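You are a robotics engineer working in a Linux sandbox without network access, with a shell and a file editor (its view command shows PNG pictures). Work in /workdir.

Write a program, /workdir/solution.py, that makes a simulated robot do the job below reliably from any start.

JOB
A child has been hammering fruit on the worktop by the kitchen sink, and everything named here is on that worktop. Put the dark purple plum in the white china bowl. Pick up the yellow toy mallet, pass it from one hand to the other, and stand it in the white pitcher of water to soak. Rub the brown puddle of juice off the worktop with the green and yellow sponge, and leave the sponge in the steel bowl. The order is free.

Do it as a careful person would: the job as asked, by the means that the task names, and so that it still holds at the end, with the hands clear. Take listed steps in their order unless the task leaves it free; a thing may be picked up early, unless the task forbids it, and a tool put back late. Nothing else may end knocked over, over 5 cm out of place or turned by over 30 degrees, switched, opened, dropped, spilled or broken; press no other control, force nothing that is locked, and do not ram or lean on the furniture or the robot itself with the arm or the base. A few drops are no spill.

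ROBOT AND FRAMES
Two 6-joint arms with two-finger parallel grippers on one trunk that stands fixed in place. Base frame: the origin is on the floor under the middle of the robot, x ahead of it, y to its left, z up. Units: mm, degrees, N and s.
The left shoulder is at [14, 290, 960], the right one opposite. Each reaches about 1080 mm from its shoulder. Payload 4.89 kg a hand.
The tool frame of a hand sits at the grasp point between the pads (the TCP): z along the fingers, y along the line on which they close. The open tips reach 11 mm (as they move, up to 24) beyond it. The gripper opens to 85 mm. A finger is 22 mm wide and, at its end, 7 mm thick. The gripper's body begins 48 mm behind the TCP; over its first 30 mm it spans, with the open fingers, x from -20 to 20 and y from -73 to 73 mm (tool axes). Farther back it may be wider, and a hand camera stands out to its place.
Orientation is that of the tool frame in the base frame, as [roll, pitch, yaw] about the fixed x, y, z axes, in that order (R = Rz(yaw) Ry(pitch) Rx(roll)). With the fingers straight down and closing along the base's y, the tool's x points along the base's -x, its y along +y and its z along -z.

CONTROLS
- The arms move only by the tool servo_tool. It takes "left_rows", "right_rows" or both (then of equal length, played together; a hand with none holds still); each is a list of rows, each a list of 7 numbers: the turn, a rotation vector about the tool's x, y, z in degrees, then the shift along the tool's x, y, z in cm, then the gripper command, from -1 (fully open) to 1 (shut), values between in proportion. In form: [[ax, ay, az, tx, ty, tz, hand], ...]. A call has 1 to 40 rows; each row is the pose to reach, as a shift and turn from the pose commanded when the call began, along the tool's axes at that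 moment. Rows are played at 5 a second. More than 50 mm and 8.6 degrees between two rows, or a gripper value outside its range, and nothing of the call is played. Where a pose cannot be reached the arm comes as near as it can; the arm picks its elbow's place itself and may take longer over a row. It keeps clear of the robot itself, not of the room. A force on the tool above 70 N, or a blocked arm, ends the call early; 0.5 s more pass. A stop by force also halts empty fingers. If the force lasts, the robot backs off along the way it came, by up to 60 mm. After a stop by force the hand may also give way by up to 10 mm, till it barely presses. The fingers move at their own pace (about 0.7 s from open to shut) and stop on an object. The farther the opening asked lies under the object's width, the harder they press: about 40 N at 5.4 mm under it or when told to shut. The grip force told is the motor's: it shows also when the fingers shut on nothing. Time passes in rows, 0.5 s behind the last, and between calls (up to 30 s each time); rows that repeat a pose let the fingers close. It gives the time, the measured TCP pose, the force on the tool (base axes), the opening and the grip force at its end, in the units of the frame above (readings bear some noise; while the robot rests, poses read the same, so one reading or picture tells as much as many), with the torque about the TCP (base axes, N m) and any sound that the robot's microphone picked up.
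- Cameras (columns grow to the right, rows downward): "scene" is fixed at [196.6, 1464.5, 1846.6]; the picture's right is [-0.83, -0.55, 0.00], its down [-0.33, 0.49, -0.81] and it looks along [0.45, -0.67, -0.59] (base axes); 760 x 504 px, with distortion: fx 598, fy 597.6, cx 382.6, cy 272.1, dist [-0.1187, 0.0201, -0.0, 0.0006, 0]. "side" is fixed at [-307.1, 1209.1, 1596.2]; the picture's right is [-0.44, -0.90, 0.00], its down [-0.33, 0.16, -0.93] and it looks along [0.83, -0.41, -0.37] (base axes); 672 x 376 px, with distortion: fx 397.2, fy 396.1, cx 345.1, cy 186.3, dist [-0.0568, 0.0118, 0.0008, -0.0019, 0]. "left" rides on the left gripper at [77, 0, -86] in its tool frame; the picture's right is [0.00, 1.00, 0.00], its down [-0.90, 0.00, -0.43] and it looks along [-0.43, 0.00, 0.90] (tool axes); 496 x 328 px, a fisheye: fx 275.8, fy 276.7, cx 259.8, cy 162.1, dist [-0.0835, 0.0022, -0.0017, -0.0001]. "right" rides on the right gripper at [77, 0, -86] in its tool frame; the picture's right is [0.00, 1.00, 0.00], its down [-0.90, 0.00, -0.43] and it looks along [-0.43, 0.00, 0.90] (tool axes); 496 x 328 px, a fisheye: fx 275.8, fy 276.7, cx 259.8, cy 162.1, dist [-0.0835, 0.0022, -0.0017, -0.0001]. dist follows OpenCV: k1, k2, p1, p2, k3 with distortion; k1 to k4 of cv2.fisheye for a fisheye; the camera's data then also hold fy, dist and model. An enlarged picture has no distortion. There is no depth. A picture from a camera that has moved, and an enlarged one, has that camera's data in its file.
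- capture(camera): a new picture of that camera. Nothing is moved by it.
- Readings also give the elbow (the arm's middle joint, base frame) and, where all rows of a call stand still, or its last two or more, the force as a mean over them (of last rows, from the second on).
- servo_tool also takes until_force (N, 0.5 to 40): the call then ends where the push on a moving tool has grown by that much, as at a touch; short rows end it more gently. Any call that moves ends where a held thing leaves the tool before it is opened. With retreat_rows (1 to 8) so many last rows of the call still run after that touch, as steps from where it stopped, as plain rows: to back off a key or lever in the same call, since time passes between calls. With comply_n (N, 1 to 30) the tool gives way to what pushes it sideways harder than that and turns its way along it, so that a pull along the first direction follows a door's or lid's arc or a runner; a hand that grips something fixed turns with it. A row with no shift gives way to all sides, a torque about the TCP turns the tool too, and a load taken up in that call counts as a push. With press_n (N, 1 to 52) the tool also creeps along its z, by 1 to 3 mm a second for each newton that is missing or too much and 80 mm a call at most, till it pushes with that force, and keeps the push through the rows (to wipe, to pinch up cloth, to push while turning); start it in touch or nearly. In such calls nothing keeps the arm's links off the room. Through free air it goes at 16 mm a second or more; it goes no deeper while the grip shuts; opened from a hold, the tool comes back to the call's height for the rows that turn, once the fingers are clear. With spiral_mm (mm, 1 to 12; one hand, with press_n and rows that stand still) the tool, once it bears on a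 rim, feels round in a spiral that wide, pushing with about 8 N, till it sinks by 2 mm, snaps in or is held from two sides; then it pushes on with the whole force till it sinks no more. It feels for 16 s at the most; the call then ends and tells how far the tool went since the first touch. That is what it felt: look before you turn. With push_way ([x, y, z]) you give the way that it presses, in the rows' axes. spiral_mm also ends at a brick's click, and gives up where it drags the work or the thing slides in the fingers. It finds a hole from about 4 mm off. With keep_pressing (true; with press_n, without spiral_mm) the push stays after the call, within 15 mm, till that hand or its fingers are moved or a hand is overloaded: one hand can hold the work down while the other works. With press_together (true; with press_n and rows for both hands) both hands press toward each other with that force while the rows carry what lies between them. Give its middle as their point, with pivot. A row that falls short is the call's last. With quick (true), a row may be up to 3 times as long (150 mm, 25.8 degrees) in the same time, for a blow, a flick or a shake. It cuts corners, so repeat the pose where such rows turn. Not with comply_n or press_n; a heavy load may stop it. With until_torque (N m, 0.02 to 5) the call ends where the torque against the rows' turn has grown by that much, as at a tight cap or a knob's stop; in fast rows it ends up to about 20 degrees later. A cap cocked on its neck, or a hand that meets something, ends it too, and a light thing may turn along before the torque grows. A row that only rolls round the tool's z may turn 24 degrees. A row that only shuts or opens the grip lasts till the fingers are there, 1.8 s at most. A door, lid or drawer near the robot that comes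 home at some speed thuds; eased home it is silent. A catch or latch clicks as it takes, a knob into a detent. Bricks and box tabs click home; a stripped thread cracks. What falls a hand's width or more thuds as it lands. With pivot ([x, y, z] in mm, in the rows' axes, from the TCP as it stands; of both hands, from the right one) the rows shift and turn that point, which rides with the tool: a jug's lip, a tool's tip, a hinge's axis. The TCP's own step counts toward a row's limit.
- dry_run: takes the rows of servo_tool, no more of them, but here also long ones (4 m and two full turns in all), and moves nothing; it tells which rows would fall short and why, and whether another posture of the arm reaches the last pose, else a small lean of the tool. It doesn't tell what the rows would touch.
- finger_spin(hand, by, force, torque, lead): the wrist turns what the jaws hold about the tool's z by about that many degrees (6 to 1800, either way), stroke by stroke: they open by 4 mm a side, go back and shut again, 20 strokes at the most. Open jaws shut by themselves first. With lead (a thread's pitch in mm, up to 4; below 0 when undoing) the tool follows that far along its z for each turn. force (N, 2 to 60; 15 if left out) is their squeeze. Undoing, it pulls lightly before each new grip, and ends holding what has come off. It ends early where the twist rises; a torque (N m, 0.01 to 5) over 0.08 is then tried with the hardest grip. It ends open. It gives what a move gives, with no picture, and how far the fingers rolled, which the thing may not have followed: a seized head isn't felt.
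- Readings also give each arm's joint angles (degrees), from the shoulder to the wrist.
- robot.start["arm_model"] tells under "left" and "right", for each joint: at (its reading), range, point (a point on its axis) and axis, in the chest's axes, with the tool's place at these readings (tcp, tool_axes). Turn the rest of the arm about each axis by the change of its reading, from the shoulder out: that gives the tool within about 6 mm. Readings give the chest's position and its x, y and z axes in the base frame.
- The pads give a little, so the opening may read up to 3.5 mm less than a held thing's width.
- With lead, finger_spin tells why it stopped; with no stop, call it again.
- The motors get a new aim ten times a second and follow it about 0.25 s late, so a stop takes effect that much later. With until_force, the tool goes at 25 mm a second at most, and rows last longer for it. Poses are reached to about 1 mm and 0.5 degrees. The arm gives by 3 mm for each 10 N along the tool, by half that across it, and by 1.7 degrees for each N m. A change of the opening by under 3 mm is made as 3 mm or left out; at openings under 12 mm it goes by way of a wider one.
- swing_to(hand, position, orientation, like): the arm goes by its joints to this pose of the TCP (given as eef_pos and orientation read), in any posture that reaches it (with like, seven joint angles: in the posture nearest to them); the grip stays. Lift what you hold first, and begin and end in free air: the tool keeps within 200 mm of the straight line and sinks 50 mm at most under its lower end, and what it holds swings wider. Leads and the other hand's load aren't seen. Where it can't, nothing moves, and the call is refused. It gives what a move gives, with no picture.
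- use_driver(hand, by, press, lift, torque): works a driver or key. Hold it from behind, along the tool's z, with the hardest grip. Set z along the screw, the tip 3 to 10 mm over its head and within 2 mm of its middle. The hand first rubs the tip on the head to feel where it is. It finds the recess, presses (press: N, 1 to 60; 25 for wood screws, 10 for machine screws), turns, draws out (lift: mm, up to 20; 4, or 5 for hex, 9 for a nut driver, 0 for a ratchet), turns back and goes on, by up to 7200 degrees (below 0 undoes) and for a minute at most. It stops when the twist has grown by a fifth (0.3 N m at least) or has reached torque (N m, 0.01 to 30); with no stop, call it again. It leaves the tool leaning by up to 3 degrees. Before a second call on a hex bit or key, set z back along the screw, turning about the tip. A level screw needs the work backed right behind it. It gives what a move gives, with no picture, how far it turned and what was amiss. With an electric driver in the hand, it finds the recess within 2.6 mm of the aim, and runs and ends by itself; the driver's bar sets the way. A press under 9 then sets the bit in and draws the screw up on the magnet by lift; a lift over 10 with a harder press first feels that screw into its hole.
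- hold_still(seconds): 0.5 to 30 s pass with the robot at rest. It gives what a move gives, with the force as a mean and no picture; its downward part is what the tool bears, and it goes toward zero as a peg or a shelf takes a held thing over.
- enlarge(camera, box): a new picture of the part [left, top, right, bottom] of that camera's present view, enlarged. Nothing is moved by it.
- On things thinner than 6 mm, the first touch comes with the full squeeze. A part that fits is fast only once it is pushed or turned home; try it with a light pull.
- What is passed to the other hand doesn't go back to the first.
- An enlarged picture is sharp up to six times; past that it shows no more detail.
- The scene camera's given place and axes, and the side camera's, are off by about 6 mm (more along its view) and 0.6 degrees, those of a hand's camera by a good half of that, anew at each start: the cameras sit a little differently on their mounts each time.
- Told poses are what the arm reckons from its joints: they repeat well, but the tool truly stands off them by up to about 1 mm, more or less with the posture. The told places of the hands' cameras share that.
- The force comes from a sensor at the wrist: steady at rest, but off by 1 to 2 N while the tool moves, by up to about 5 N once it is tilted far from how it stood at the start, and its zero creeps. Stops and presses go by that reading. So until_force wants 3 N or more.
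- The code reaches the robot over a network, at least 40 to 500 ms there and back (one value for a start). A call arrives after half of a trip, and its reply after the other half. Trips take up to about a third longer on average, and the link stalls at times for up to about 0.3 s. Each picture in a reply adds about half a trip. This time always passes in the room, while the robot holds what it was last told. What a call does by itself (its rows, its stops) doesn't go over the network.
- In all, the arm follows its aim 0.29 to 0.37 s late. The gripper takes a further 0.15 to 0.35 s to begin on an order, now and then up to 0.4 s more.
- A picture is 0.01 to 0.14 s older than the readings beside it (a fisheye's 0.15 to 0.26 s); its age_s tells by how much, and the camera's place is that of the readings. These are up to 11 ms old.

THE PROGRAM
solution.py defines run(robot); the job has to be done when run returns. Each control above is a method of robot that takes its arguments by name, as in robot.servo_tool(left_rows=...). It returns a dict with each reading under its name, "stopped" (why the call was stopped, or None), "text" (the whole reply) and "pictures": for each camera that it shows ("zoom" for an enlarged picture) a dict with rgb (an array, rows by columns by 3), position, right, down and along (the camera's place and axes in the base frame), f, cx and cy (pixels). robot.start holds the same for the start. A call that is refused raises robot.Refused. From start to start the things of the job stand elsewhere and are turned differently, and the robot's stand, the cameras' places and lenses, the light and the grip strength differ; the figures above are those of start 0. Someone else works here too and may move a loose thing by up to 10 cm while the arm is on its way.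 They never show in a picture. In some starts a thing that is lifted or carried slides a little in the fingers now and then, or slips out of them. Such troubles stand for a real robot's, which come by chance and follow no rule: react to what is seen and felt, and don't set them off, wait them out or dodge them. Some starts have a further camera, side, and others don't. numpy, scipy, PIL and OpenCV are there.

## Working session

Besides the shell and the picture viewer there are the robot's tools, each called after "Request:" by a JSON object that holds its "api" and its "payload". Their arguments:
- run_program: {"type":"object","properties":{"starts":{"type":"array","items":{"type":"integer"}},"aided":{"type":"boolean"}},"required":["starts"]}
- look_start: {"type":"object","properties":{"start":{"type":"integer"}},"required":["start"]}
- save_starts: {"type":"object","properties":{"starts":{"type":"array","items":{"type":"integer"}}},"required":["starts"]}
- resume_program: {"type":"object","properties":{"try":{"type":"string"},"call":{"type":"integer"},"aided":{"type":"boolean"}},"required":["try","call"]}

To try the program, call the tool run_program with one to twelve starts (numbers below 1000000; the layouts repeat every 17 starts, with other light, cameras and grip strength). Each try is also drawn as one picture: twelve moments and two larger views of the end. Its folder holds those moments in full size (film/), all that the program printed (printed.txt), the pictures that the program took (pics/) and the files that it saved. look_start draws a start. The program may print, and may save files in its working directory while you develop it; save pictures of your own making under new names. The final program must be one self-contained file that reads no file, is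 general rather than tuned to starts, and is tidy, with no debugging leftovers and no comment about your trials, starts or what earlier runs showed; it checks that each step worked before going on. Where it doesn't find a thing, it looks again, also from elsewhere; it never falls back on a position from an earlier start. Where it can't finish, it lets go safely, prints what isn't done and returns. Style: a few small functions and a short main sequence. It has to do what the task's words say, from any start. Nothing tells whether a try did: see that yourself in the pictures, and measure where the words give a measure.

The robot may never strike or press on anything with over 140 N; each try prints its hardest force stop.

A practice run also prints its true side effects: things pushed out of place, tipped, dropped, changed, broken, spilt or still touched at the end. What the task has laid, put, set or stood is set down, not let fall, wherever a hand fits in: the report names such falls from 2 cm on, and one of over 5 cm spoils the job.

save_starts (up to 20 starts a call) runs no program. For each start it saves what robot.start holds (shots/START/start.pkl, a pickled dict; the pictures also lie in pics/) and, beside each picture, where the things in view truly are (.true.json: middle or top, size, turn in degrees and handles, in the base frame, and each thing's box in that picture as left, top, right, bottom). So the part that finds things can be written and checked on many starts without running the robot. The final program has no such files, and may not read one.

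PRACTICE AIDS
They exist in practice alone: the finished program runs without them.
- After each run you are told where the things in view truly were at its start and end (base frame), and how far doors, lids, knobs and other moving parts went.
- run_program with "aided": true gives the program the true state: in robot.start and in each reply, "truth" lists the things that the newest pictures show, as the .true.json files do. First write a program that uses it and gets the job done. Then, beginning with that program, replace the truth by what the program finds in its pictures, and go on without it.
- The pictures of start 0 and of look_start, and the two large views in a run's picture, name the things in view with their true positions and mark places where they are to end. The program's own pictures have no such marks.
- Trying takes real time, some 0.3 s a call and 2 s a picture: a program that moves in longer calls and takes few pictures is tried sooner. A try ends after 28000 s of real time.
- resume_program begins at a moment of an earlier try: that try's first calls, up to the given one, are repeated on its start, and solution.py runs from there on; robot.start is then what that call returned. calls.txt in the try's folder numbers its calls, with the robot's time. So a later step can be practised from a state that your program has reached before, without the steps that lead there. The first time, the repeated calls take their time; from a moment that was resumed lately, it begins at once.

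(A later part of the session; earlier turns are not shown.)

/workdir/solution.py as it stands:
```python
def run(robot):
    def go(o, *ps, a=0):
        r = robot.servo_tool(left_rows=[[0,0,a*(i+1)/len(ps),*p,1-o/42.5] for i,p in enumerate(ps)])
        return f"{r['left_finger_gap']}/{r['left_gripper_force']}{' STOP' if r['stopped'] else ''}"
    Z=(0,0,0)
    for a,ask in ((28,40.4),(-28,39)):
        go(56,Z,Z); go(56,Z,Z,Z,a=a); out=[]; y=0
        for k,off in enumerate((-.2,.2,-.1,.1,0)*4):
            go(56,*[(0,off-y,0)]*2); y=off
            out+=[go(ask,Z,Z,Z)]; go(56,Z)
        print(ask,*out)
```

```bash
cd /workdir && cat build.sh && wc -l p_*.py && cat p_head.py p_hand.py
```

```text
#!/bin/bash
# ./build.sh dev | final
cd /workdir; cat p_head.py p_see.py p_hand.py p_job.py > final.py
if [ "$1" = dev ]; then cat final.py devwrap.py $2 > solution.py; else cp final.py solution.py; fi
python3 -c "import solution" && wc -l final.py
  120 p_hand.py
   57 p_head.py
  382 p_job.py
  162 p_see.py
  721 total
"""Plum into the china bowl; juice wiped up and sponge into the steel bowl; mallet handed over and stood in the pitcher.

Lengths are mm and angles degrees, in the base frame. A hand's attitude is a "turn", (yaw, pitch, roll): at zero the
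fingers point down and the camera is on the robot's side; pitch leans the fingers away from the camera's side.
"""
from collections import namedtuple
from contextlib import suppress

import cv2
import numpy as np
from scipy.spatial.transform import Rotation

Vessel = namedtuple('Vessel', 'name rim radius')
CHINA = Vessel('china bowl', 906, 61)
STEEL = Vessel('steel bowl', 891, 78)
PITCHER = Vessel('pitcher', 990, 60)
VESSELS = PITCHER, CHINA, STEEL

TOP = 820                                  # height of the worktop
TRAVEL = 1050                              # here a hand clears the pitcher and its arm clears the cooker hood
CAMERA = np.array([77, 0, -86])            # place of a hand's camera in its tool frame
UP = np.array([0, 0, 1.])
DOWN = Rotation.from_euler('y', 180, degrees=True)
CELL = 2                                   # pictures are redrawn on planes in squares of this size
GX, GY = np.meshgrid(np.arange(300, 1120, CELL), np.arange(-640, 700, CELL), indexing='ij')


class Trouble(Exception):
    """A step did not go as it should."""


def unit(angle):
    return np.array([np.cos(np.radians(angle)), np.sin(np.radians(angle)), 0])


def heading(vector):
    return np.degrees(np.arctan2(vector[1], vector[0]))


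def wrap(angle, about=0, period=360):
    return (angle - about + period / 2) % period - period / 2 + about


def at(point, z):
    return np.array([point[0], point[1], z], float)


def apart(a, b):
    """Distance as seen from above."""
    return np.hypot(*(np.asarray(a)[..., :2] - np.asarray(b)[..., :2]).T).T


def attitude(turn):
    yaw, pitch, roll = np.radians(turn)
    return Rotation.from_rotvec(yaw * UP) * Rotation.from_rotvec([roll, -pitch, 0]) * DOWN


# Moving

class Hand:
    def __init__(self, robot, side):
        self.robot, self.side = robot, side
        self.sign = 1 if side == 'left' else -1
        self.base = np.array([60, 420 * self.sign, 960])
        self.opening = 85
        self.rest = None                   # while it holds something: a pose at which that can be set down
        self.clear = TRAVEL                # the height at which it and its load pass over the pitcher
        self.read(robot.start)

    def read(self, reply):
        self.pos = np.array(reply[self.side + '_eef_pos'])
        self.rot = Rotation.from_euler('xyz', reply[self.side + '_orientation'], degrees=True)
        self.squeeze = reply[self.side + '_gripper_force']
        fingers, joints = self.rot.apply(UP), reply[self.side + '_joint angles']
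        lean = np.cross(fingers, UP)
        lean *= np.arccos(np.clip(-fingers[2], -1, 1)) / max(np.linalg.norm(lean), 1e-9)
        yaw = heading((Rotation.from_rotvec(-lean) * self.rot * DOWN).apply([1, 0, 0]))
        self.turn = np.array([wrap(yaw, self.sign * (joints[6] - joints[0])),
                              np.degrees(lean @ unit(yaw - 90)), np.degrees(lean @ unit(yaw))])

    def look(self):
        return self.robot.capture(camera=self.side)['pictures'][self.side]

    def point(self, tip):
        return self.pos + self.rot.apply(tip)

    def play(self, poses, **options):
        """Pass through the poses; tells whether a touch, if one was asked for, ended the move."""
        for first in range(0, len(poses), 40):
            back = self.rot.inv()
            rows = [[*(back * attitude(turn)).as_rotvec(degrees=True), *back.apply(pos - self.pos) / 10,
                     1 - self.opening / 42.5] for pos, turn in poses[first:first + 40]]
            reply = self.robot.servo_tool(**{self.side + '_rows': rows}, **options)
            self.read(reply)
            if self.rest and self.squeeze < .7:
                self.rest, self.clear = None, TRAVEL
                raise Trouble(f'the {self.side} hand lost what it held')
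            if reply['stopped']:
                if 'until_force' in options and 'force' in reply['stopped']:
                    return True
                raise Trouble(reply['stopped'])
        return False

    def go(self, pos, turn=None, tip=(0, 0, 0), step=46, **options):
        """Bring a point of the tool frame smoothly to pos and come to rest; tells whether it touched on the way."""
        turn = self.turn if turn is None else np.array(turn, float)
        goal = pos - attitude(turn).apply(tip)
        way, swing = np.linalg.norm(goal - self.pos), np.linalg.norm(turn - self.turn)
        if way < 3 and swing < 1.5:
            return False
        rows = int(1.6 * max(way / step, swing / 7.5)) + 1
        shares = [*(1 - np.cos(np.linspace(0, np.pi, rows + 1)[1:])) / 2, 1, 1]
        touched = self.play([(self.pos + (goal - self.pos) * share, self.turn + (turn - self.turn) * share)
                             for share in shares], **options)
        if not touched and np.linalg.norm(goal - self.pos) > 8:
            raise Trouble(f'the {self.side} hand cannot reach {goal.round()}')
        return touched

    def reach(self, pos, turn, **options):
        """Like go, with the fingers leaning outwards as far as the arm needs to get there."""
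        lean = np.radians(np.arange(46))
        wrist_out = np.sqrt(apart(pos, self.base) ** 2 - 134 ** 2) - 100 * np.cos(lean) - 242 * np.sin(lean)
        wrist_up = pos[2] - self.base[2] + 242 * np.cos(lean) - 100 * np.sin(lean)
        needed = np.argmin(np.maximum(np.hypot(wrist_out, wrist_up), 803))
        outwards = unit(heading(pos - self.base) - turn[0])[:2]
        extra = max(0, needed - outwards @ turn[1:]) if needed else 0
        return self.go(pos, (turn[0], *(turn[1:] + extra * outwards)), **options)

    def rise(self, z=TRAVEL):
        self.reach(at(self.pos, max(z, self.pos[2])), self.turn)

    def travel(self, pos, turn):
        """Go straight up or down to the travelling height, and there to above pos."""
        self.reach(at(self.pos, TRAVEL), self.turn)
        self.reach(at(pos, TRAVEL), turn)

    def fingers(self, opening):
        self.opening, self.rest, self.clear = opening, None, TRAVEL
        self.play([(self.pos, self.turn)] * 3)

    def take(self, openings, rest):
        """Close, a little farther at each try, till the fingers feel the thing, which may be set down at rest."""
        wide = self.opening
        for opening in openings:
            with suppress(Trouble):
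                self.fingers(opening)
            if self.squeeze > 3:
                self.rest = rest
                return
            self.fingers(wide)
        raise Trouble(f'the {self.side} hand closed on nothing')

    def set_down(self, pos, turn):
        """Carry the load to pos, lower it till it touches, let go and rise; gives the pose of the release."""
        self.rise(self.clear)
        self.reach(at(pos, TRAVEL), turn)
        self.reach(pos + 25 * UP, turn)
        self.reach(pos - 10 * UP, turn, until_force=3)
        self.fingers(85)
        release = self.pos, self.turn
        self.rise()
        return release

    def park(self, x, y, z, yaw, pitch):
        """Set down any load and go to a lookout (given for the left hand), rising only in front of the hood."""
        if self.rest:
            self.set_down(*self.rest)
        if self.turn[1] > 60 and self.pos[0] > 520:
            self.go(self.pos - 90 * unit(self.turn[0]))
        self.rise()
        self.opening = 85
        lookout, turn = np.array([x, y * self.sign, z]), (yaw * self.sign, pitch, 0)
        if self.pos[0] > 560:
            self.go(at(lookout, TRAVEL), turn)
        self.go(lookout, turn)
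```

```bash
cd /workdir && cat p_job.py
```

```text
# The job

LOOKOUTS = [(480, 260, 1310, -18, 5), (500, 140, 1260, 0, 14), (480, 440, 1310, -10, 5)]
HAND_SHAPE = [((0, 50, -35), 22), ((0, -50, -35), 22), ((0, 0, -100), 45), (CAMERA, 22)]


class Rims(dict):
    def __missing__(self, vessel):
        raise Trouble(f'not found: {vessel.name}')


class Kitchen:
    """The two hands, what their cameras have seen, and how far the job has come."""

    def __init__(self, robot):
        self.left, self.right = Hand(robot, 'left'), Hand(robot, 'right')
        self.troubles, self.why = (Trouble, robot.Refused), None
        self.rims, self.puddle, self.blocked = Rims(), [], []
        self.handle = self.edge = None
        self.wiped = self.clean = self.passed = False

    def attempt(self, action):
        """Gives the action's result. Where it runs into trouble, the hands let go, draw back and look again."""
        try:
            return action(self)
        except self.troubles as trouble:
            self.why = trouble
        with suppress(*self.troubles):
            self.look_from(LOOKOUTS[0])

    def look_from(self, lookout):
        """A picture from each hand. The first lookout sees the vessels best; the others only fill its gaps."""
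        for hand in sorted((self.left, self.right), key=lambda hand: bool(hand.rest)):
            hand.park(*lookout)
        pics = [self.left.look(), self.right.look()]
        for vessel in VESSELS:
            rim = see_rim(pics, vessel, self.rims) if lookout is LOOKOUTS[0] or vessel not in self.rims else None
            if rim is not None:
                self.rims[vessel] = rim
                if vessel is PITCHER:
                    self.handle = see_handle(pics[1], rim)
        self.edge = self.edge or see_edge(pics)
        zone = (GX > self.edge) & (GX < self.edge + 450) & (abs(GY) < 350)
        self.puddle = max([self.puddle, *see_juice(pics[0], zone, 5000)], key=len)
        return pics

    def find(self, see, name):
        """Look from one lookout after the other till this thing, the vessels and the puddle are found."""
        for lookout in LOOKOUTS:
            left, right = self.look_from(lookout)
            seen = see(right) or see(left)
            missing = [vessel.name for vessel in VESSELS if vessel not in self.rims]
            missing += ['puddle'] * (len(self.puddle) == 0) + [name] * (seen is None)
            if not missing:
                return seen
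        raise Trouble('not found: ' + ', '.join(missing))

    def refind(self, vessel, pic):
        """Update where a vessel stands; tells how far off it was."""
        before = self.rims[vessel]
        rim = see_rim([pic], vessel, self.rims, near=before)
        if rim is None:
            raise Trouble(f'the {vessel.name} is not where it was')
        self.rims[vessel] = rim
        return apart(before, rim)

    def room(self, grasp):
        """How far the open hand stays from the vessels, up to a finger's width; less where it was blocked before."""
        circles = [(rim, vessel.radius) for vessel, rim in self.rims.items()]
        circles += [(self.rims[PITCHER] + out * self.handle, 8) for out in (75, 100)]
        gaps = [apart(grasp[:3] + attitude(grasp[3:]).apply(part), middle) - size - radius
                for part, size in HAND_SHAPE for middle, radius in circles]
        return min(18, *gaps) - 20 * sum(np.linalg.norm(other - grasp) < 20 for other in self.blocked)


def approach(kitchen, hand, see, grasps, seen):
    """Come down on a thing, looking again from above and from close by; gives the grasp (x, y, z, turn) and the thing."""
    for _ in range(4):
        grasp = np.array(max(grasps(*seen), key=kitchen.room))
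        hand.travel(grasp + np.r_[.35 * (seen[0] - grasp[:3]), 0, 0, 0], grasp[3:])
        for z in (TRAVEL, TOP + 75):
            hand.reach(at(grasp[:3] + .35 * (seen[0] - grasp[:3]), z), grasp[3:])
            seen = see(hand.look())
            if not seen:
                raise Trouble('a thing is not where it was')
            before, grasp = grasp, min(np.array(grasps(*seen)), key=lambda other: np.linalg.norm(other - grasp))
            if np.linalg.norm(grasp - before) > 22:
                break
        else:
            return grasp, seen[0]
    raise Trouble('a thing does not stay in one place')


def pick(kitchen, hand, see, grasps, seen, wide, openings):
    """Grip a thing; tells how far its middle lies ahead of the fingers."""
    hand.opening = wide
    grasp, middle = approach(kitchen, hand, see, grasps, seen)
    pos, turn = grasp[:3], grasp[3:]
    hand.reach(at(pos, TOP + 68), turn)
    if hand.reach(pos, turn, until_force=4) and hand.pos[2] > pos[2] + 4:
        kitchen.blocked.append(grasp)
        raise Trouble('the fingers met something on the way down')
    hand.take(openings, rest=(hand.pos, hand.turn))
    return (middle - pos) @ unit(turn[0])


def hover(kitchen, vessel):
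    """Bring the left hand over the middle of a bowl; gives its turn and its picture there."""
    hand = kitchen.left
    for _ in range(4):
        turn = (heading(kitchen.rims[vessel] - hand.base), 0, 0)
        hand.travel(kitchen.rims[vessel], turn)
        pic = hand.look()
        if kitchen.refind(vessel, pic) < 20:
            return turn, pic
    raise Trouble(f'the {vessel.name} does not stay in one place')


def put_in(kitchen, vessel, lowest, opening):
    """Lower the left hand's load into a bowl, till it touches or the fingers go no deeper; gives the pose of release."""
    hand = kitchen.left
    for _ in range(3):
        turn, _ = hover(kitchen, vessel)
        hand.reach(kitchen.rims[vessel] + 45 * UP, turn)
        rim = see_rim([hand.look()], vessel, kitchen.rims, near=hand.pos)
        if rim is None or apart(rim, hand.pos) < 15:
            break
    if hand.reach(at(hand.pos, lowest), turn, until_force=3):
        if hand.pos[2] > vessel.rim - 6:
            raise Trouble(f'the way into the {vessel.name} was blocked')
        hand.go(hand.pos + 4 * UP)
    hand.fingers(opening)
    release = hand.pos, hand.turn
    hand.rise()
    return release


def put_plum(kitchen):
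    def grasps(middle, _):
        return [(*at(middle, TOP + 30), yaw, 0, 0) for yaw in (0, 60, -60, 30, -30, 90, -90)]

    seen = kitchen.find(see_plum, 'plum')
    pick(kitchen, kitchen.left, see_plum, grasps, seen, wide=70, openings=(38.5, 37, 35.5, 34))
    put_in(kitchen, CHINA, lowest=TOP + 58, opening=45)


def plum_is_in(kitchen):
    _, pic = hover(kitchen, CHINA)
    return area_in(pic, is_plum, at(kitchen.rims[CHINA], TOP + 28), 36) > 280


def mallet_rest(kitchen, hand):
    """Where a hand may lay the mallet down: along the front edge, head to the left; the right one short of the puddle."""
    if hand is kitchen.left:
        return np.array([kitchen.edge + 70, -80, TOP + 32]), (-90, -18, 0)
    return np.array([kitchen.edge + 80, kitchen.puddle[:, 1].min() - 220, TOP + 28]), (-90, 0, 0)


def pick_mallet(kitchen, hand, seen, distance, pitch):
    """Grip the shaft, the hand's camera towards the head; gives the distance from the head, that one or more."""
    def grasps(head, way):
        ahead = heading(head - distance * way - hand.base) + 11 * hand.sign
        yaw = np.clip(wrap(heading(-way), ahead), ahead - 168, ahead + 168)
        return [(*at(head - (distance + more) * way, TOP + 27), yaw, pitch, 0) for more in (0, 50)]

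    ahead = pick(kitchen, hand, see_mallet, grasps, seen, wide=60, openings=(14,))
    hand.rest = mallet_rest(kitchen, hand)
    return -ahead


def puddle_is_free(kitchen):
    head, way = kitchen.find(see_mallet, 'mallet')
    mallet = head - np.outer(range(0, 330, 20), way)
    low, high = kitchen.puddle.min(axis=0) - 70, kitchen.puddle.max(axis=0) + 70
    return not ((mallet > low) & (mallet < high)).all(axis=1).any()


def free_puddle(kitchen):
    """Lift the mallet aside if it lies where the sponge is to pass."""
    if not puddle_is_free(kitchen):
        pick_mallet(kitchen, kitchen.right, kitchen.find(see_mallet, 'mallet'), distance=100, pitch=0)
        kitchen.right.set_down(*kitchen.right.rest)


def pick_sponge(kitchen, hand, seen):
    def grasps(middle, angle):
        ahead = heading(middle - hand.base) + 11 * hand.sign
        yaws = [yaw for yaw in wrap(angle, ahead, 180) + np.array([0, 180, -180]) if abs(yaw - ahead) < 140]
        return [(*at(middle + shift * unit(yaw), TOP + 30), yaw, pitch, 0)
                for shift, pitch in ((0, 0), (-30, 25), (28, 0)) for yaw in yaws]

    return pick(kitchen, hand, see_sponge, grasps, seen, wide=78, openings=(46, 22))


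def shed_sponge(hand, pos, turn):
    """The soft sponge may cling to an open finger; it is then brushed off where it was set down."""
    for _ in range(3):
        if area_in(hand.look(), is_sponge, hand.point((0, 0, 25)), 25) < 1200:
            return
        hand.reach(pos + 25 * UP, turn)
        for shift in (0, -25, 15):
            hand.reach(pos + shift * unit(turn[0]) + 2 * UP, turn, step=15)
        hand.rise()
    raise Trouble('the sponge clings to a finger')


def strokes(kitchen, juice, margins):
    """A path to and fro over the juice, once for each margin that the sponge is to pass beyond it."""
    middle, path = (juice.min(axis=0) + juice.max(axis=0)) / 2, []
    for margin in margins:
        x, y, _ = np.maximum(np.ptp(juice, axis=0) / 2 + margin - [45, 30, 0], [0, 20, 0])
        lanes = np.linspace(x, -x, 1 + int(np.ceil(x / 22)))
        for lane in lanes if not path or path[-1][0] > middle[0] else lanes[::-1]:
            for end in (-y, y) if not path or path[-1][1] < middle[1] else (y, -y):
                corner = at([max(middle[0] + lane, kitchen.edge + 15), middle[1] + end], TOP + 30)
                path += [*np.linspace(path[-1], corner, int(apart(path[-1], corner) / 15) + 2)[1:]] if path else [corner]
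    for vessel, rim in kitchen.rims.items():
        path = [spot + max(0, vessel.radius + 55 - apart(spot, rim)) * unit(heading(spot - rim)) for spot in path]
    return path


def scrub(hand, path):
    turn = (0, *hand.rest[1][1:])
    hand.rise(TOP + 60 if apart(hand.pos, path[0]) < 130 else TRAVEL)
    hand.go(at(path[0], hand.pos[2]), turn)
    hand.go(path[0] + 25 * UP)
    hand.go(path[0] - 10 * UP, until_force=3)
    for first in range(0, len(path), 40):
        hand.play([(at(spot, hand.pos[2]), turn) for spot in path[first:first + 40]], press_n=6)
    hand.rise()


def wipe(kitchen):
    """Scrub the puddle, then whatever the right camera still sees of it."""
    juice, margins = kitchen.puddle, (8, 24)
    low, high = juice.min(axis=0) - 45, juice.max(axis=0) + 45
    zone = (GX > max(low[0], kitchen.edge + 6)) & (GX < high[0]) & (GY > low[1]) & (GY < high[1])
    for vessel, rim in kitchen.rims.items():
        zone &= apart(level(TOP), rim) > vessel.radius + 10
    for _ in range(4):
        scrub(kitchen.left, strokes(kitchen, juice, margins))
        kitchen.left.go(np.array([juice[:, 0].mean(), high[1] + 40, TRAVEL]))
        spots = see_juice(kitchen.right.look(), zone, 16)
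        kitchen.clean = not spots
        if kitchen.clean:
            break
        juice, margins = np.vstack(spots), (20, 20)
    kitchen.wiped = True


def use_sponge(kitchen):
    """Only the right hand reaches the sponge and only the left the steel bowl, so it changes hands on the puddle."""
    left, right = kitchen.left, kitchen.right
    seen = kitchen.find(see_sponge, 'sponge')
    if apart(seen[0], left.base) > max(800, apart(seen[0], right.base)):
        ahead = pick_sponge(kitchen, right, seen)
        seen = at(kitchen.puddle.mean(axis=0), TOP + 32), 0
        shed_sponge(right, *right.set_down(seen[0] - ahead * unit(0), (0, *right.turn[1:])))
        right.park(*LOOKOUTS[0])
    pick_sponge(kitchen, left, seen)
    if not kitchen.wiped:
        wipe(kitchen)
    shed_sponge(left, *put_in(kitchen, STEEL, lowest=TOP + 38, opening=85))


def sponge_is_in(kitchen):
    _, pic = hover(kitchen, STEEL)
    return area_in(pic, is_sponge, at(kitchen.rims[STEEL], TOP + 52), 50) > 1500


def hang(hand, pic):
    """From the other hand's picture: the held mallet's head in the tool frame, and the pitch that puts it upright."""
    x, z = np.meshgrid(np.arange(-250, 360, CELL), np.arange(-80, 300, CELL))
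    seen = see_mallet(pic, hand.pos + np.dstack([x, 0 * x, z]) @ hand.rot.as_matrix().T)
    if not seen:
        raise Trouble(f'the mallet is not seen in the {hand.side} hand')
    back = hand.rot.inv()
    return back.apply(seen[0] - hand.pos), 90 - heading(back.apply(seen[1])[::2])


def present_mallet(left, right):
    """Hold the mallet upright, head down, before the left hand; gives its head and a place to grip it higher up."""
    right.travel((590, -150), (30, 0, 0))
    right.go(np.array([590, -100, 1120]), (30, 90, 0))
    left.go(at(right.pos - 240 * unit(-45), 1300), (-45, 50, 0))
    head, pitch = hang(right, left.look())
    if abs(pitch - 90) > 5:
        right.go(right.pos, (30, pitch, 0))
        head, pitch = hang(right, left.look())
    distance = max(250, np.linalg.norm(head) + 115)
    if distance > 295 or abs(pitch - right.turn[1]) > 8:
        raise Trouble('the mallet has slid too far in the fingers')
    return right.point(head), right.point(head - distance * unit(90 - pitch)[[0, 2, 1]])


def hand_over(kitchen):
    """Pass the mallet from the right hand to the left; gives its head in the left tool frame."""
    left, right = kitchen.left, kitchen.right
    head, grasp = present_mallet(left, right)
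    left.go(grasp, (-45, 72, 0), tip=(0, 0, 70))
    if left.go(grasp, tip=(0, 0, 4), until_force=5):
        raise Trouble('the left hand met the mallet too early')
    left.take((14,), rest=mallet_rest(kitchen, left))
    right.fingers(70)
    kitchen.passed = True
    right.go(right.pos - 130 * unit(30))
    return left.rot.inv().apply(head - left.pos)


def watch_pitcher(kitchen, short=0):
    """A picture from the right hand across the line from the left shoulder, at the pitcher or so far short of it."""
    rim = kitchen.rims[PITCHER]
    yaw = heading(rim - kitchen.left.base)
    kitchen.right.opening = 85
    kitchen.right.go(rim - short * unit(yaw) - 300 * unit(yaw + 90) + 180 * UP, (yaw + 90, 46, 0), tip=CAMERA)
    pic = kitchen.right.look()
    kitchen.refind(PITCHER, pic)
    return pic


def lower_mallet(kitchen, head):
    """Line the head up over the pitcher and lower it to the bottom; gives the head in the left tool frame."""
    left, pitch, short = kitchen.left, 72, 125
    for _ in range(6):
        yaw = heading(kitchen.rims[PITCHER] - left.base)
        left.go(kitchen.rims[PITCHER] + 45 * UP - short * unit(yaw), (yaw, pitch, 0), tip=head)
        head, pitch = hang(left, watch_pitcher(kitchen, short))
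        rim, short = kitchen.rims[PITCHER], 0
        if apart(left.point(head), rim) < 10:
            left.go(rim + 35 * UP, (yaw, pitch, 0), tip=head)
            left.go(at(rim, TOP + 55), tip=head, until_force=5)
            if left.point(head)[2] < TOP + 90 and kitchen.refind(PITCHER, kitchen.right.look()) < 25:
                return head
            left.go(at(left.point(head), PITCHER.rim + 45), tip=head)
    raise Trouble('the mallet did not go into the pitcher')


def soak_mallet(kitchen):
    """The mallet floats and comes to lean on the rim, so it is leant that way and eased out of the fingers."""
    left = kitchen.left
    seen = kitchen.find(see_mallet, 'mallet')
    if kitchen.passed and apart(seen[0] - 195 * seen[1], left.base) < 880:
        head = pick_mallet(kitchen, left, seen, distance=195, pitch=-18) * unit(18)[[0, 2, 1]]
        left.rise(TRAVEL + 60)
        left.go(np.array([560, 60, 1200]), (-35, 30, 0))
    else:
        pick_mallet(kitchen, kitchen.right, seen, distance=100, pitch=0)
        head = hand_over(kitchen)
    left.clear = PITCHER.rim + 45 + np.linalg.norm(head)
    head = lower_mallet(kitchen, head)
    outwards = unit(left.turn[0])
    left.go(left.point(head) + 3 * outwards, left.turn + [0, 12, 0], tip=head, step=15)
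    left.fingers(34)
    left.go(left.pos - 80 * outwards, step=14)
    left.opening = 70
    left.go(left.pos - 100 * outwards)


def mallet_is_in(kitchen):
    return kitchen.passed and area_in(watch_pitcher(kitchen), is_shaft, kitchen.rims[PITCHER], PITCHER.radius) > 500


def carry_out(kitchen, words, step, check):
    """Repeat a step till its result is seen."""
    kitchen.why = 'the result was not seen'
    for _ in range(8):
        kitchen.attempt(step)
        if kitchen.attempt(check):
            return
    print(f'Not done: {words} ({kitchen.why})')


def run(robot):
    kitchen = Kitchen(robot)
    carry_out(kitchen, 'plum in the china bowl', put_plum, plum_is_in)
    carry_out(kitchen, 'mallet clear of the puddle', free_puddle, puddle_is_free)
    carry_out(kitchen, 'sponge in the steel bowl', use_sponge, sponge_is_in)
    if not kitchen.clean:
        print('Not done: juice rubbed off the worktop')
    carry_out(kitchen, 'mallet handed over and stood in the pitcher', soak_mallet, mallet_is_in)
    if not kitchen.attempt(lambda kitchen: kitchen.look_from(LOOKOUTS[0])):
        print(f'Not done: hands drawn clear ({kitchen.why})')
```

```bash
cd /workdir && cat p_see.py
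```

```text
# Seeing

def level(z):
    return np.dstack([GX, GY, np.full(GX.shape, float(z))])


def sample(pic, points, image=None):
    """The fisheye picture (or an image made from it) at a grid of points, and which of them are in view."""
    x, y, z = (np.dot(points - pic['position'], pic[axis]) for axis in ('right', 'down', 'along'))
    angle = np.arctan2(np.hypot(x, y), z)
    scale = angle * np.polyval([*pic['dist'][::-1], 1], angle ** 2) / (np.hypot(x, y) + 1e-9)
    u, v = np.float32(pic['cx'] + pic['f'] * x * scale), np.float32(pic['cy'] + pic['fy'] * y * scale)
    rows, columns = pic['rgb'].shape[:2]
    seen = (angle < 1) & (u > 1) & (u < columns - 2) & (v > 1) & (v < rows - 2)
    return cv2.remap(np.float32(pic['rgb'] if image is None else image), u, v, cv2.INTER_LINEAR), seen


def colours(pic, points):
    """Hue, saturation and value at the points, with the worktop taken as white."""
    rgb, seen = sample(pic, level(TOP)[75:350:3, 70:600:3])
    if not seen.any():
        raise Trouble('the worktop is out of view')
    light = rgb[seen].min(axis=1)
    white = np.median(rgb[seen][light >= np.percentile(light, 65)], axis=0)
    rgb, seen = sample(pic, points)
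    return cv2.split(cv2.cvtColor(rgb / white * seen[..., None], cv2.COLOR_RGB2HSV))


def blobs(mask, points, least):
    """The points of each patch of at least that area, largest first."""
    count, labels, stats, _ = cv2.connectedComponentsWithStats(cv2.medianBlur(np.uint8(mask), 3))
    found = [points[labels == i] for i in range(1, count) if stats[i, cv2.CC_STAT_AREA] * CELL ** 2 >= least]
    return sorted(found, key=len, reverse=True)


def box(blob):
    """Middle, length, width and heading of a level patch."""
    middle, size, angle = cv2.minAreaRect(np.float32(blob[:, :2]))
    return at(middle, blob[0, 2]), max(size), min(size), angle + 90 * (size[1] > size[0])


def is_plum(h, s, v):
    return ((h > 260) | (h < 15)) & (s > .15) & (s < .7) & (v > .08) & (v < .8)


def is_scourer(h, s, v):
    return (h > 85) & (h < 168) & (s > .27) & (v > .15) & (v < .8)


def is_sponge(h, s, v):
    return is_scourer(h, s, v) | ((h > 39) & (h <= 85) & (s > .4) & (v > .25))


def is_shaft(h, s, v):
    return (h > 50) & (h < 85) & (s > .5) & (v > .2)


def see_plum(pic):
    points = level(TOP + 20)
    for blob in blobs(is_plum(*colours(pic, points)), points, 480):
        middle, length, width, _ = box(blob)
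        if width > 24 and length < 62 and 410 < middle[0] < 980:
            return middle, 0


def see_sponge(pic):
    """The middle and heading of its green face, or of all of it if that face is not up."""
    points = level(TOP + 32)
    hsv = colours(pic, points)
    for colour, narrowest in ((is_scourer, 45), (is_sponge, 28)):
        for blob in blobs(colour(*hsv), points, 55 * narrowest):
            middle, length, width, angle = box(blob)
            filled = len(blob) * CELL ** 2 / (length * width)
            if 74 < length < 115 and narrowest < width < 80 and filled > .78 and 440 < middle[0] < 1020:
                return middle, angle


def see_mallet(pic, points=level(TOP + 14)):
    """The middle of the head, which is redder than the shaft, and the shaft's direction towards it."""
    h, s, v = colours(pic, points)
    for hues in blobs(is_shaft(h, s, v), h, 1200):
        tint = np.where((s > .5) & (v > .2), h - np.median(hues), 180)
        for shaft in blobs(abs(tint - 2) < 9, points, 1200)[:1]:
            middle = shaft.mean(axis=0)
            axis = np.linalg.svd(shaft - middle, full_matrices=False)[2][0]
            half = np.ptp(shaft @ axis) / 2
            for head in blobs(abs(tint + 16.5) < 9.5, points, 500):
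                offset = head.mean(axis=0) - middle
                along = offset @ axis
                if 30 < half < abs(along) + 10 < 360 - half and np.linalg.norm(offset - along * axis) < 22:
                    return middle + along * axis, axis * np.sign(along)


def rim_fit(pic, vessel, rims):
    """For each spot: how well a rim centred there fits the edges that no held thing or taller vessel explains."""
    points, eye = level(vessel.rim), pic['position']
    rgb, seen = sample(pic, points)
    hsv = colours(pic, points)
    seen &= ~is_plum(*hsv) & ~is_sponge(*hsv)
    for other in (other for other in rims if other.rim > vessel.rim):
        behind = eye + (points - eye) * (other.rim - eye[2]) / (vessel.rim - eye[2])
        seen &= apart(behind, rims[other]) > other.radius + 6
    grey = cv2.GaussianBlur(np.log(rgb.mean(axis=2) + 20), (0, 0), .7)
    slope = (cv2.Sobel(grey, -1, 0, 1) + 1j * cv2.Sobel(grey, -1, 1, 0)) / 8
    edges = slope ** 2 / (abs(slope) ** 2 + .02 ** 2) * cv2.erode(np.uint8(seen), np.ones((5, 5)))
    span = CELL * np.arange(-45, 46)
    spoke = span[:, None] + 1j * span
    ring = np.exp(-(abs(spoke) - vessel.radius) ** 2 / 8)
    ring = ring / ring.sum() * np.exp(2j * np.angle(spoke))
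    return sum(cv2.filter2D(np.float32(part(edges)), -1, np.float32(part(ring))) for part in (np.real, np.imag))


def see_rim(pics, vessel, rims, near=None):
    """The middle of the vessel's rim. The pictures may disagree by a little, and one of them may not show it."""
    points = level(vessel.rim)
    fits = np.array([cv2.dilate(rim_fit(pic, vessel, rims).clip(0), np.ones((5, 5))) for pic in pics])
    if near is not None:
        fits *= (apart(points, near) < 130) * (1 + .3 * np.exp(-(apart(points, near) / 25) ** 2))
    elif vessel is PITCHER:                # its white wall tells it from the steel bowl
        fits *= [cv2.blur(colours(pic, level(TOP + 80))[2].clip(0, 1), (25, 25)) for pic in pics]
    zone = (GX > 470) & (GX < 1060) & (abs(GY) < 420)
    fit = cv2.GaussianBlur(np.sqrt(np.mean(fits ** 2, axis=0)), (0, 0), 1.5) * zone
    best = np.unravel_index(fit.argmax(), fit.shape)
    if fit[best] > .28:
        return points[best]


def see_handle(pic, pitcher):
    """The direction in which the pitcher's handle, a thin bright loop, stands out if it is on the right side."""
    ways = np.array([unit(angle) for angle in range(-190, 0, 2)])
    loop = [(85, -26), (100, -35), *((102, -depth) for depth in range(45, 110, 10)), (95, -117)]
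    points = np.stack([pitcher + out * ways + height * UP for out, height in loop], axis=1)
    ridges = cv2.morphologyEx(np.log(np.float32(pic['rgb']).min(axis=2) + 20), cv2.MORPH_TOPHAT, np.ones((9, 9)))
    fit = np.sqrt(sample(pic, points, ridges)[0]).sum(axis=1)
    return ways[np.convolve(fit, [1, 2, 3, 2, 1], 'same').argmax()]


def see_edge(pics):
    """The x of the worktop's front edge: the last long straight line before the bare top."""
    points = level(TOP)[40:135, 220:420]
    slope = np.mean([np.median(abs(np.gradient(np.log(sample(pic, points)[0] + 20), axis=0)).max(axis=2), axis=1)
                     for pic in pics], axis=0)
    return points[np.flatnonzero(slope > .4 * slope.max())[-1], 0, 0]


def see_juice(pic, zone, least):
    """The brown patches within a zone of the worktop, largest first; small ones count by their contrast."""
    points = level(TOP)
    h, s, v = colours(pic, points)
    red, _, blue = cv2.split(cv2.cvtColor(cv2.merge([h, s, v]), cv2.COLOR_HSV2RGB))
    brown = cv2.GaussianBlur(np.log((red + .02) / (blue + .02)), (0, 0), .8)
    around = (cv2.medianBlur(np.uint8(np.clip(brown * 300 + 60, 0, 255)), 31) - 60.) / 300
    yellow = cv2.dilate(np.uint8((s > .5) & (h > 36)), np.ones((13, 13))) > 0
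    return blobs(((brown > .22) | (brown - around > .06)) & (v > .5) & zone & ~yellow, points, least)


def area_in(pic, colour, middle, radius):
    """How much of a colour shows within a level circle."""
    points = level(middle[2])
    return np.sum(colour(*colours(pic, points)) & (apart(points, middle) < radius)) * CELL ** 2


  guess: finger speed at contact ~ interference -> test ladder of light first touches (41,40,39,38 from wide)
```

```bash
cd /workdir && ls runs | tail -40 && cat devwrap.py && head -30 runs/016_start80/log.txt | cut -c1-220
```

```text
014_start48
014_start50
015_start53
015_start54
015_start56
015_start57
015_start58
015_start60
015_start62
015_start63
015_start64
015_start65
015_start66
015_start67
016_start68
016_start69
016_start71
016_start72
016_start74
016_start75
016_start76
016_start77
016_start78
016_start80
016_start82
016_start84
017_start80
018_start80
019_start80
020_start80
021_start80
022_start74
023_start82
024_start80
025_start80
026_start80
027_start80
028_start80
029_start80
030_start80


# ---- dev only
import pickle as _pk, functools as _ft, traceback as _tb
np.set_printoptions(precision=1, suppress=True, linewidth=220)
def _log(*a): print(*a, file=open('log.txt', 'a'))
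_pics = []
class _Proxy:
    def __init__(s, r): s.r, s.start, s.Refused, s.n = r, r.start, r.Refused, 0
    def capture(s, **k):
        r = s.r.capture(**k); s.n += 1; _pics.append(r['pictures'][k['camera']]); _pk.dump(_pics, open('pics.pkl', 'wb'))
        _log(f'  #{s.n} pic {len(_pics)-1}', k['camera'], {t['name'][-6:]: t['centre'] for t in r.get('truth', []) if t['name'] in ('plum', 'sponge', 'toy mallet', 'sugar bowl', 'steel bowl', 'white pitcher')} or ''); return r
    def servo_tool(s, **k):
        r = s.r.servo_tool(**k); s.n += 1; d = 'left' if 'left_rows' in k else 'right'
        _log(f"#{s.n} {r['time']:.1f} {d[0].upper()} n{len(k[d+'_rows'])}", *[f'{a}={b}' for a, b in k.items() if 'rows' not in a], np.round(r[d+'_eef_pos']).astype(int), 'o', np.round(r[d+'_orientation']).astype(int), 'F', np.array(r[d+'_ft_force']), 'gap', r[d+'_finger_gap'], 'gf', r[d+'_gripper_force'], r['stopped'] or '', r.get('sound') or r.get('sounds') or ''); return r
def _wrap(name, show=lambda r: r):
    f = globals()[name]
    @_ft.wraps(f)
    def g(*a, **k):
        r = f(*a, **k); _log('    ', name, *[x.name for x in a if isinstance(x, Vessel)], show(r)); return r
    globals()[name] = g
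for _n in ('see_plum', 'see_sponge', 'see_mallet', 'see_rim', 'see_edge', 'area_in', 'hang'): _wrap(_n)
_wrap('see_handle', lambda r: round(heading(r)))
_wrap('see_juice', lambda r: [(len(b) * 4, b.min(0)[:2], b.max(0)[:2]) for b in r])
class Trouble(Exception):
    def __init__(s, m): super().__init__(m); _log('!!! TROUBLE', m); print('trouble:', m[:150])
_run = run
def run(robot):
    try: _run(_Proxy(robot))
    except Exception: _log(_tb.format_exc()); raise
#1 2.0 L n6 [ 480  261 1310] o [180   5 162] F [-0.5  1.2 -0.5] gap 85.0 gf 0.1  
#2 4.4 R n8 [ 480 -260 1310] o [ 180    5 -162] F [0.  0.1 0.1] gap 85.0 gf 0.0  
  #3 pic 0 left {'plum': [558.0, 290.0, 840.0], 'r bowl': [681.0, 197.0, 863.0], 'mallet': [590.0, -177.0, 832.0], 'itcher': [842.0, -12.0, 905.0], 'sponge': [909.0, -177.0, 836.0], 'l bowl': [890.0, 180.0, 856.0]}
  #4 pic 1 right {'plum': [558.0, 290.0, 840.0], 'r bowl': [681.0, 197.0, 863.0], 'mallet': [590.0, -177.0, 832.0], 'itcher': [842.0, -12.0, 905.0], 'sponge': [909.0, -177.0, 836.0], 'l bowl': [890.0, 180.0, 856.0]}
     see_rim pitcher [846. -38. 990.]
     see_handle -6
     see_rim china bowl [686. 198. 906.]
     see_rim steel bowl [892. 176. 891.]
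     see_edge 482.0
     see_juice [(14056, array([486., -40.]), array([618., 112.]))]
     see_plum (array([564.2, 293.6, 840. ]), 0)
#5 9.6 L n12 [ 480  259 1050] o [180   5 162] F [-0.5  0.5 -0.2] gap 70.3 gf 0.1  
#6 11.7 L n6 [ 565  294 1050] o [-180    0  180] F [ 0.4  0.9 -0.7] gap 70.3 gf 0.0  
  #7 pic 2 left {'plum': [558.0, 290.0, 840.0], 'r bowl': [681.0, 197.0, 863.0], 'mallet': [590.0, -177.0, 832.0], 'itcher': [842.0, -12.0, 905.0], 'sponge': [909.0, -177.0, 836.0], 'l bowl': [890.0, 180.0, 856.0]}
     see_plum (array([559., 291., 840.]), 0)
#8 14.5 L n8 [558 291 895] o [180   0 180] F [-0.2  0.4  0.4] gap 70.3 gf 0.0  
  #9 pic 3 left {'plum': [558.0, 290.0, 840.0], 'r bowl': [681.0, 197.0, 863.0], 'mallet': [590.0, -177.0, 832.0], 'itcher': [842.0, -12.0, 905.0], 'sponge': [909.0, -177.0, 836.0], 'l bowl': [890.0, 180.0, 856.0]}
     see_plum (array([560., 291., 840.]), 0)
#10 16.3 L n3 [560 291 888] o [180   0 180] F [-0.1  0.4  0.3] gap 70.3 gf 0.0  
#11 19.1 L n4 until_force=4 [561 291 850] o [180   0 180] F [ 0.5  0.6 -0.3] gap 70.3 gf 0.0  
#12 21.1 L n3 [560 291 850] o [-180    0  180] F [0.7 0.6 0.6] gap 39.5 gf 2.2  
#13 23.1 L n3 [560 291 850] o [-180    0  180] F [ 1.   0.4 -0.2] gap 70.0 gf 0.1  
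#14 26.0 L n3 [561 291 850] o [-180    0  180] F [ 0.7  0.4 -0.2] gap 37.4 gf 0.1 stopped in row 3 (left hand): the held thing left the tool; the commanded pose is now the measured one 
!!! TROUBLE stopped in row 3 (left hand): the held thing left the tool; the commanded pose is now the measured one
#15 27.8 L n3 [561 291 850] o [-180    0  180] F [ 0.3  0.6 -0.3] gap 70.3 gf 0.1  
#16 29.8 L n3 [561 291 850] o [-180    0  180] F [ 0.7  0.6 -0.2] gap 36.4 gf 1.6  
#17 31.7 L n3 [561 291 850] o [-180    0  180] F [ 0.8  0.7 -0.3] gap 70.0 gf 0.0  
#18 33.7 L n3 [561 291 850] o [-180    0  180] F [0.7 0.6 0.4] gap 35.7 gf 3.9  
#19 36.4 L n9 [ 561  291 1050] o [-180    0  180] F [ 0.3  0.8 -0.7] gap 35.7 gf 4.2  
#20 38.8 L n8 [ 686  198 1050] o [-180    0  160] F [-0.4  0.5 -0.4] gap 35.7 gf 3.8  
```

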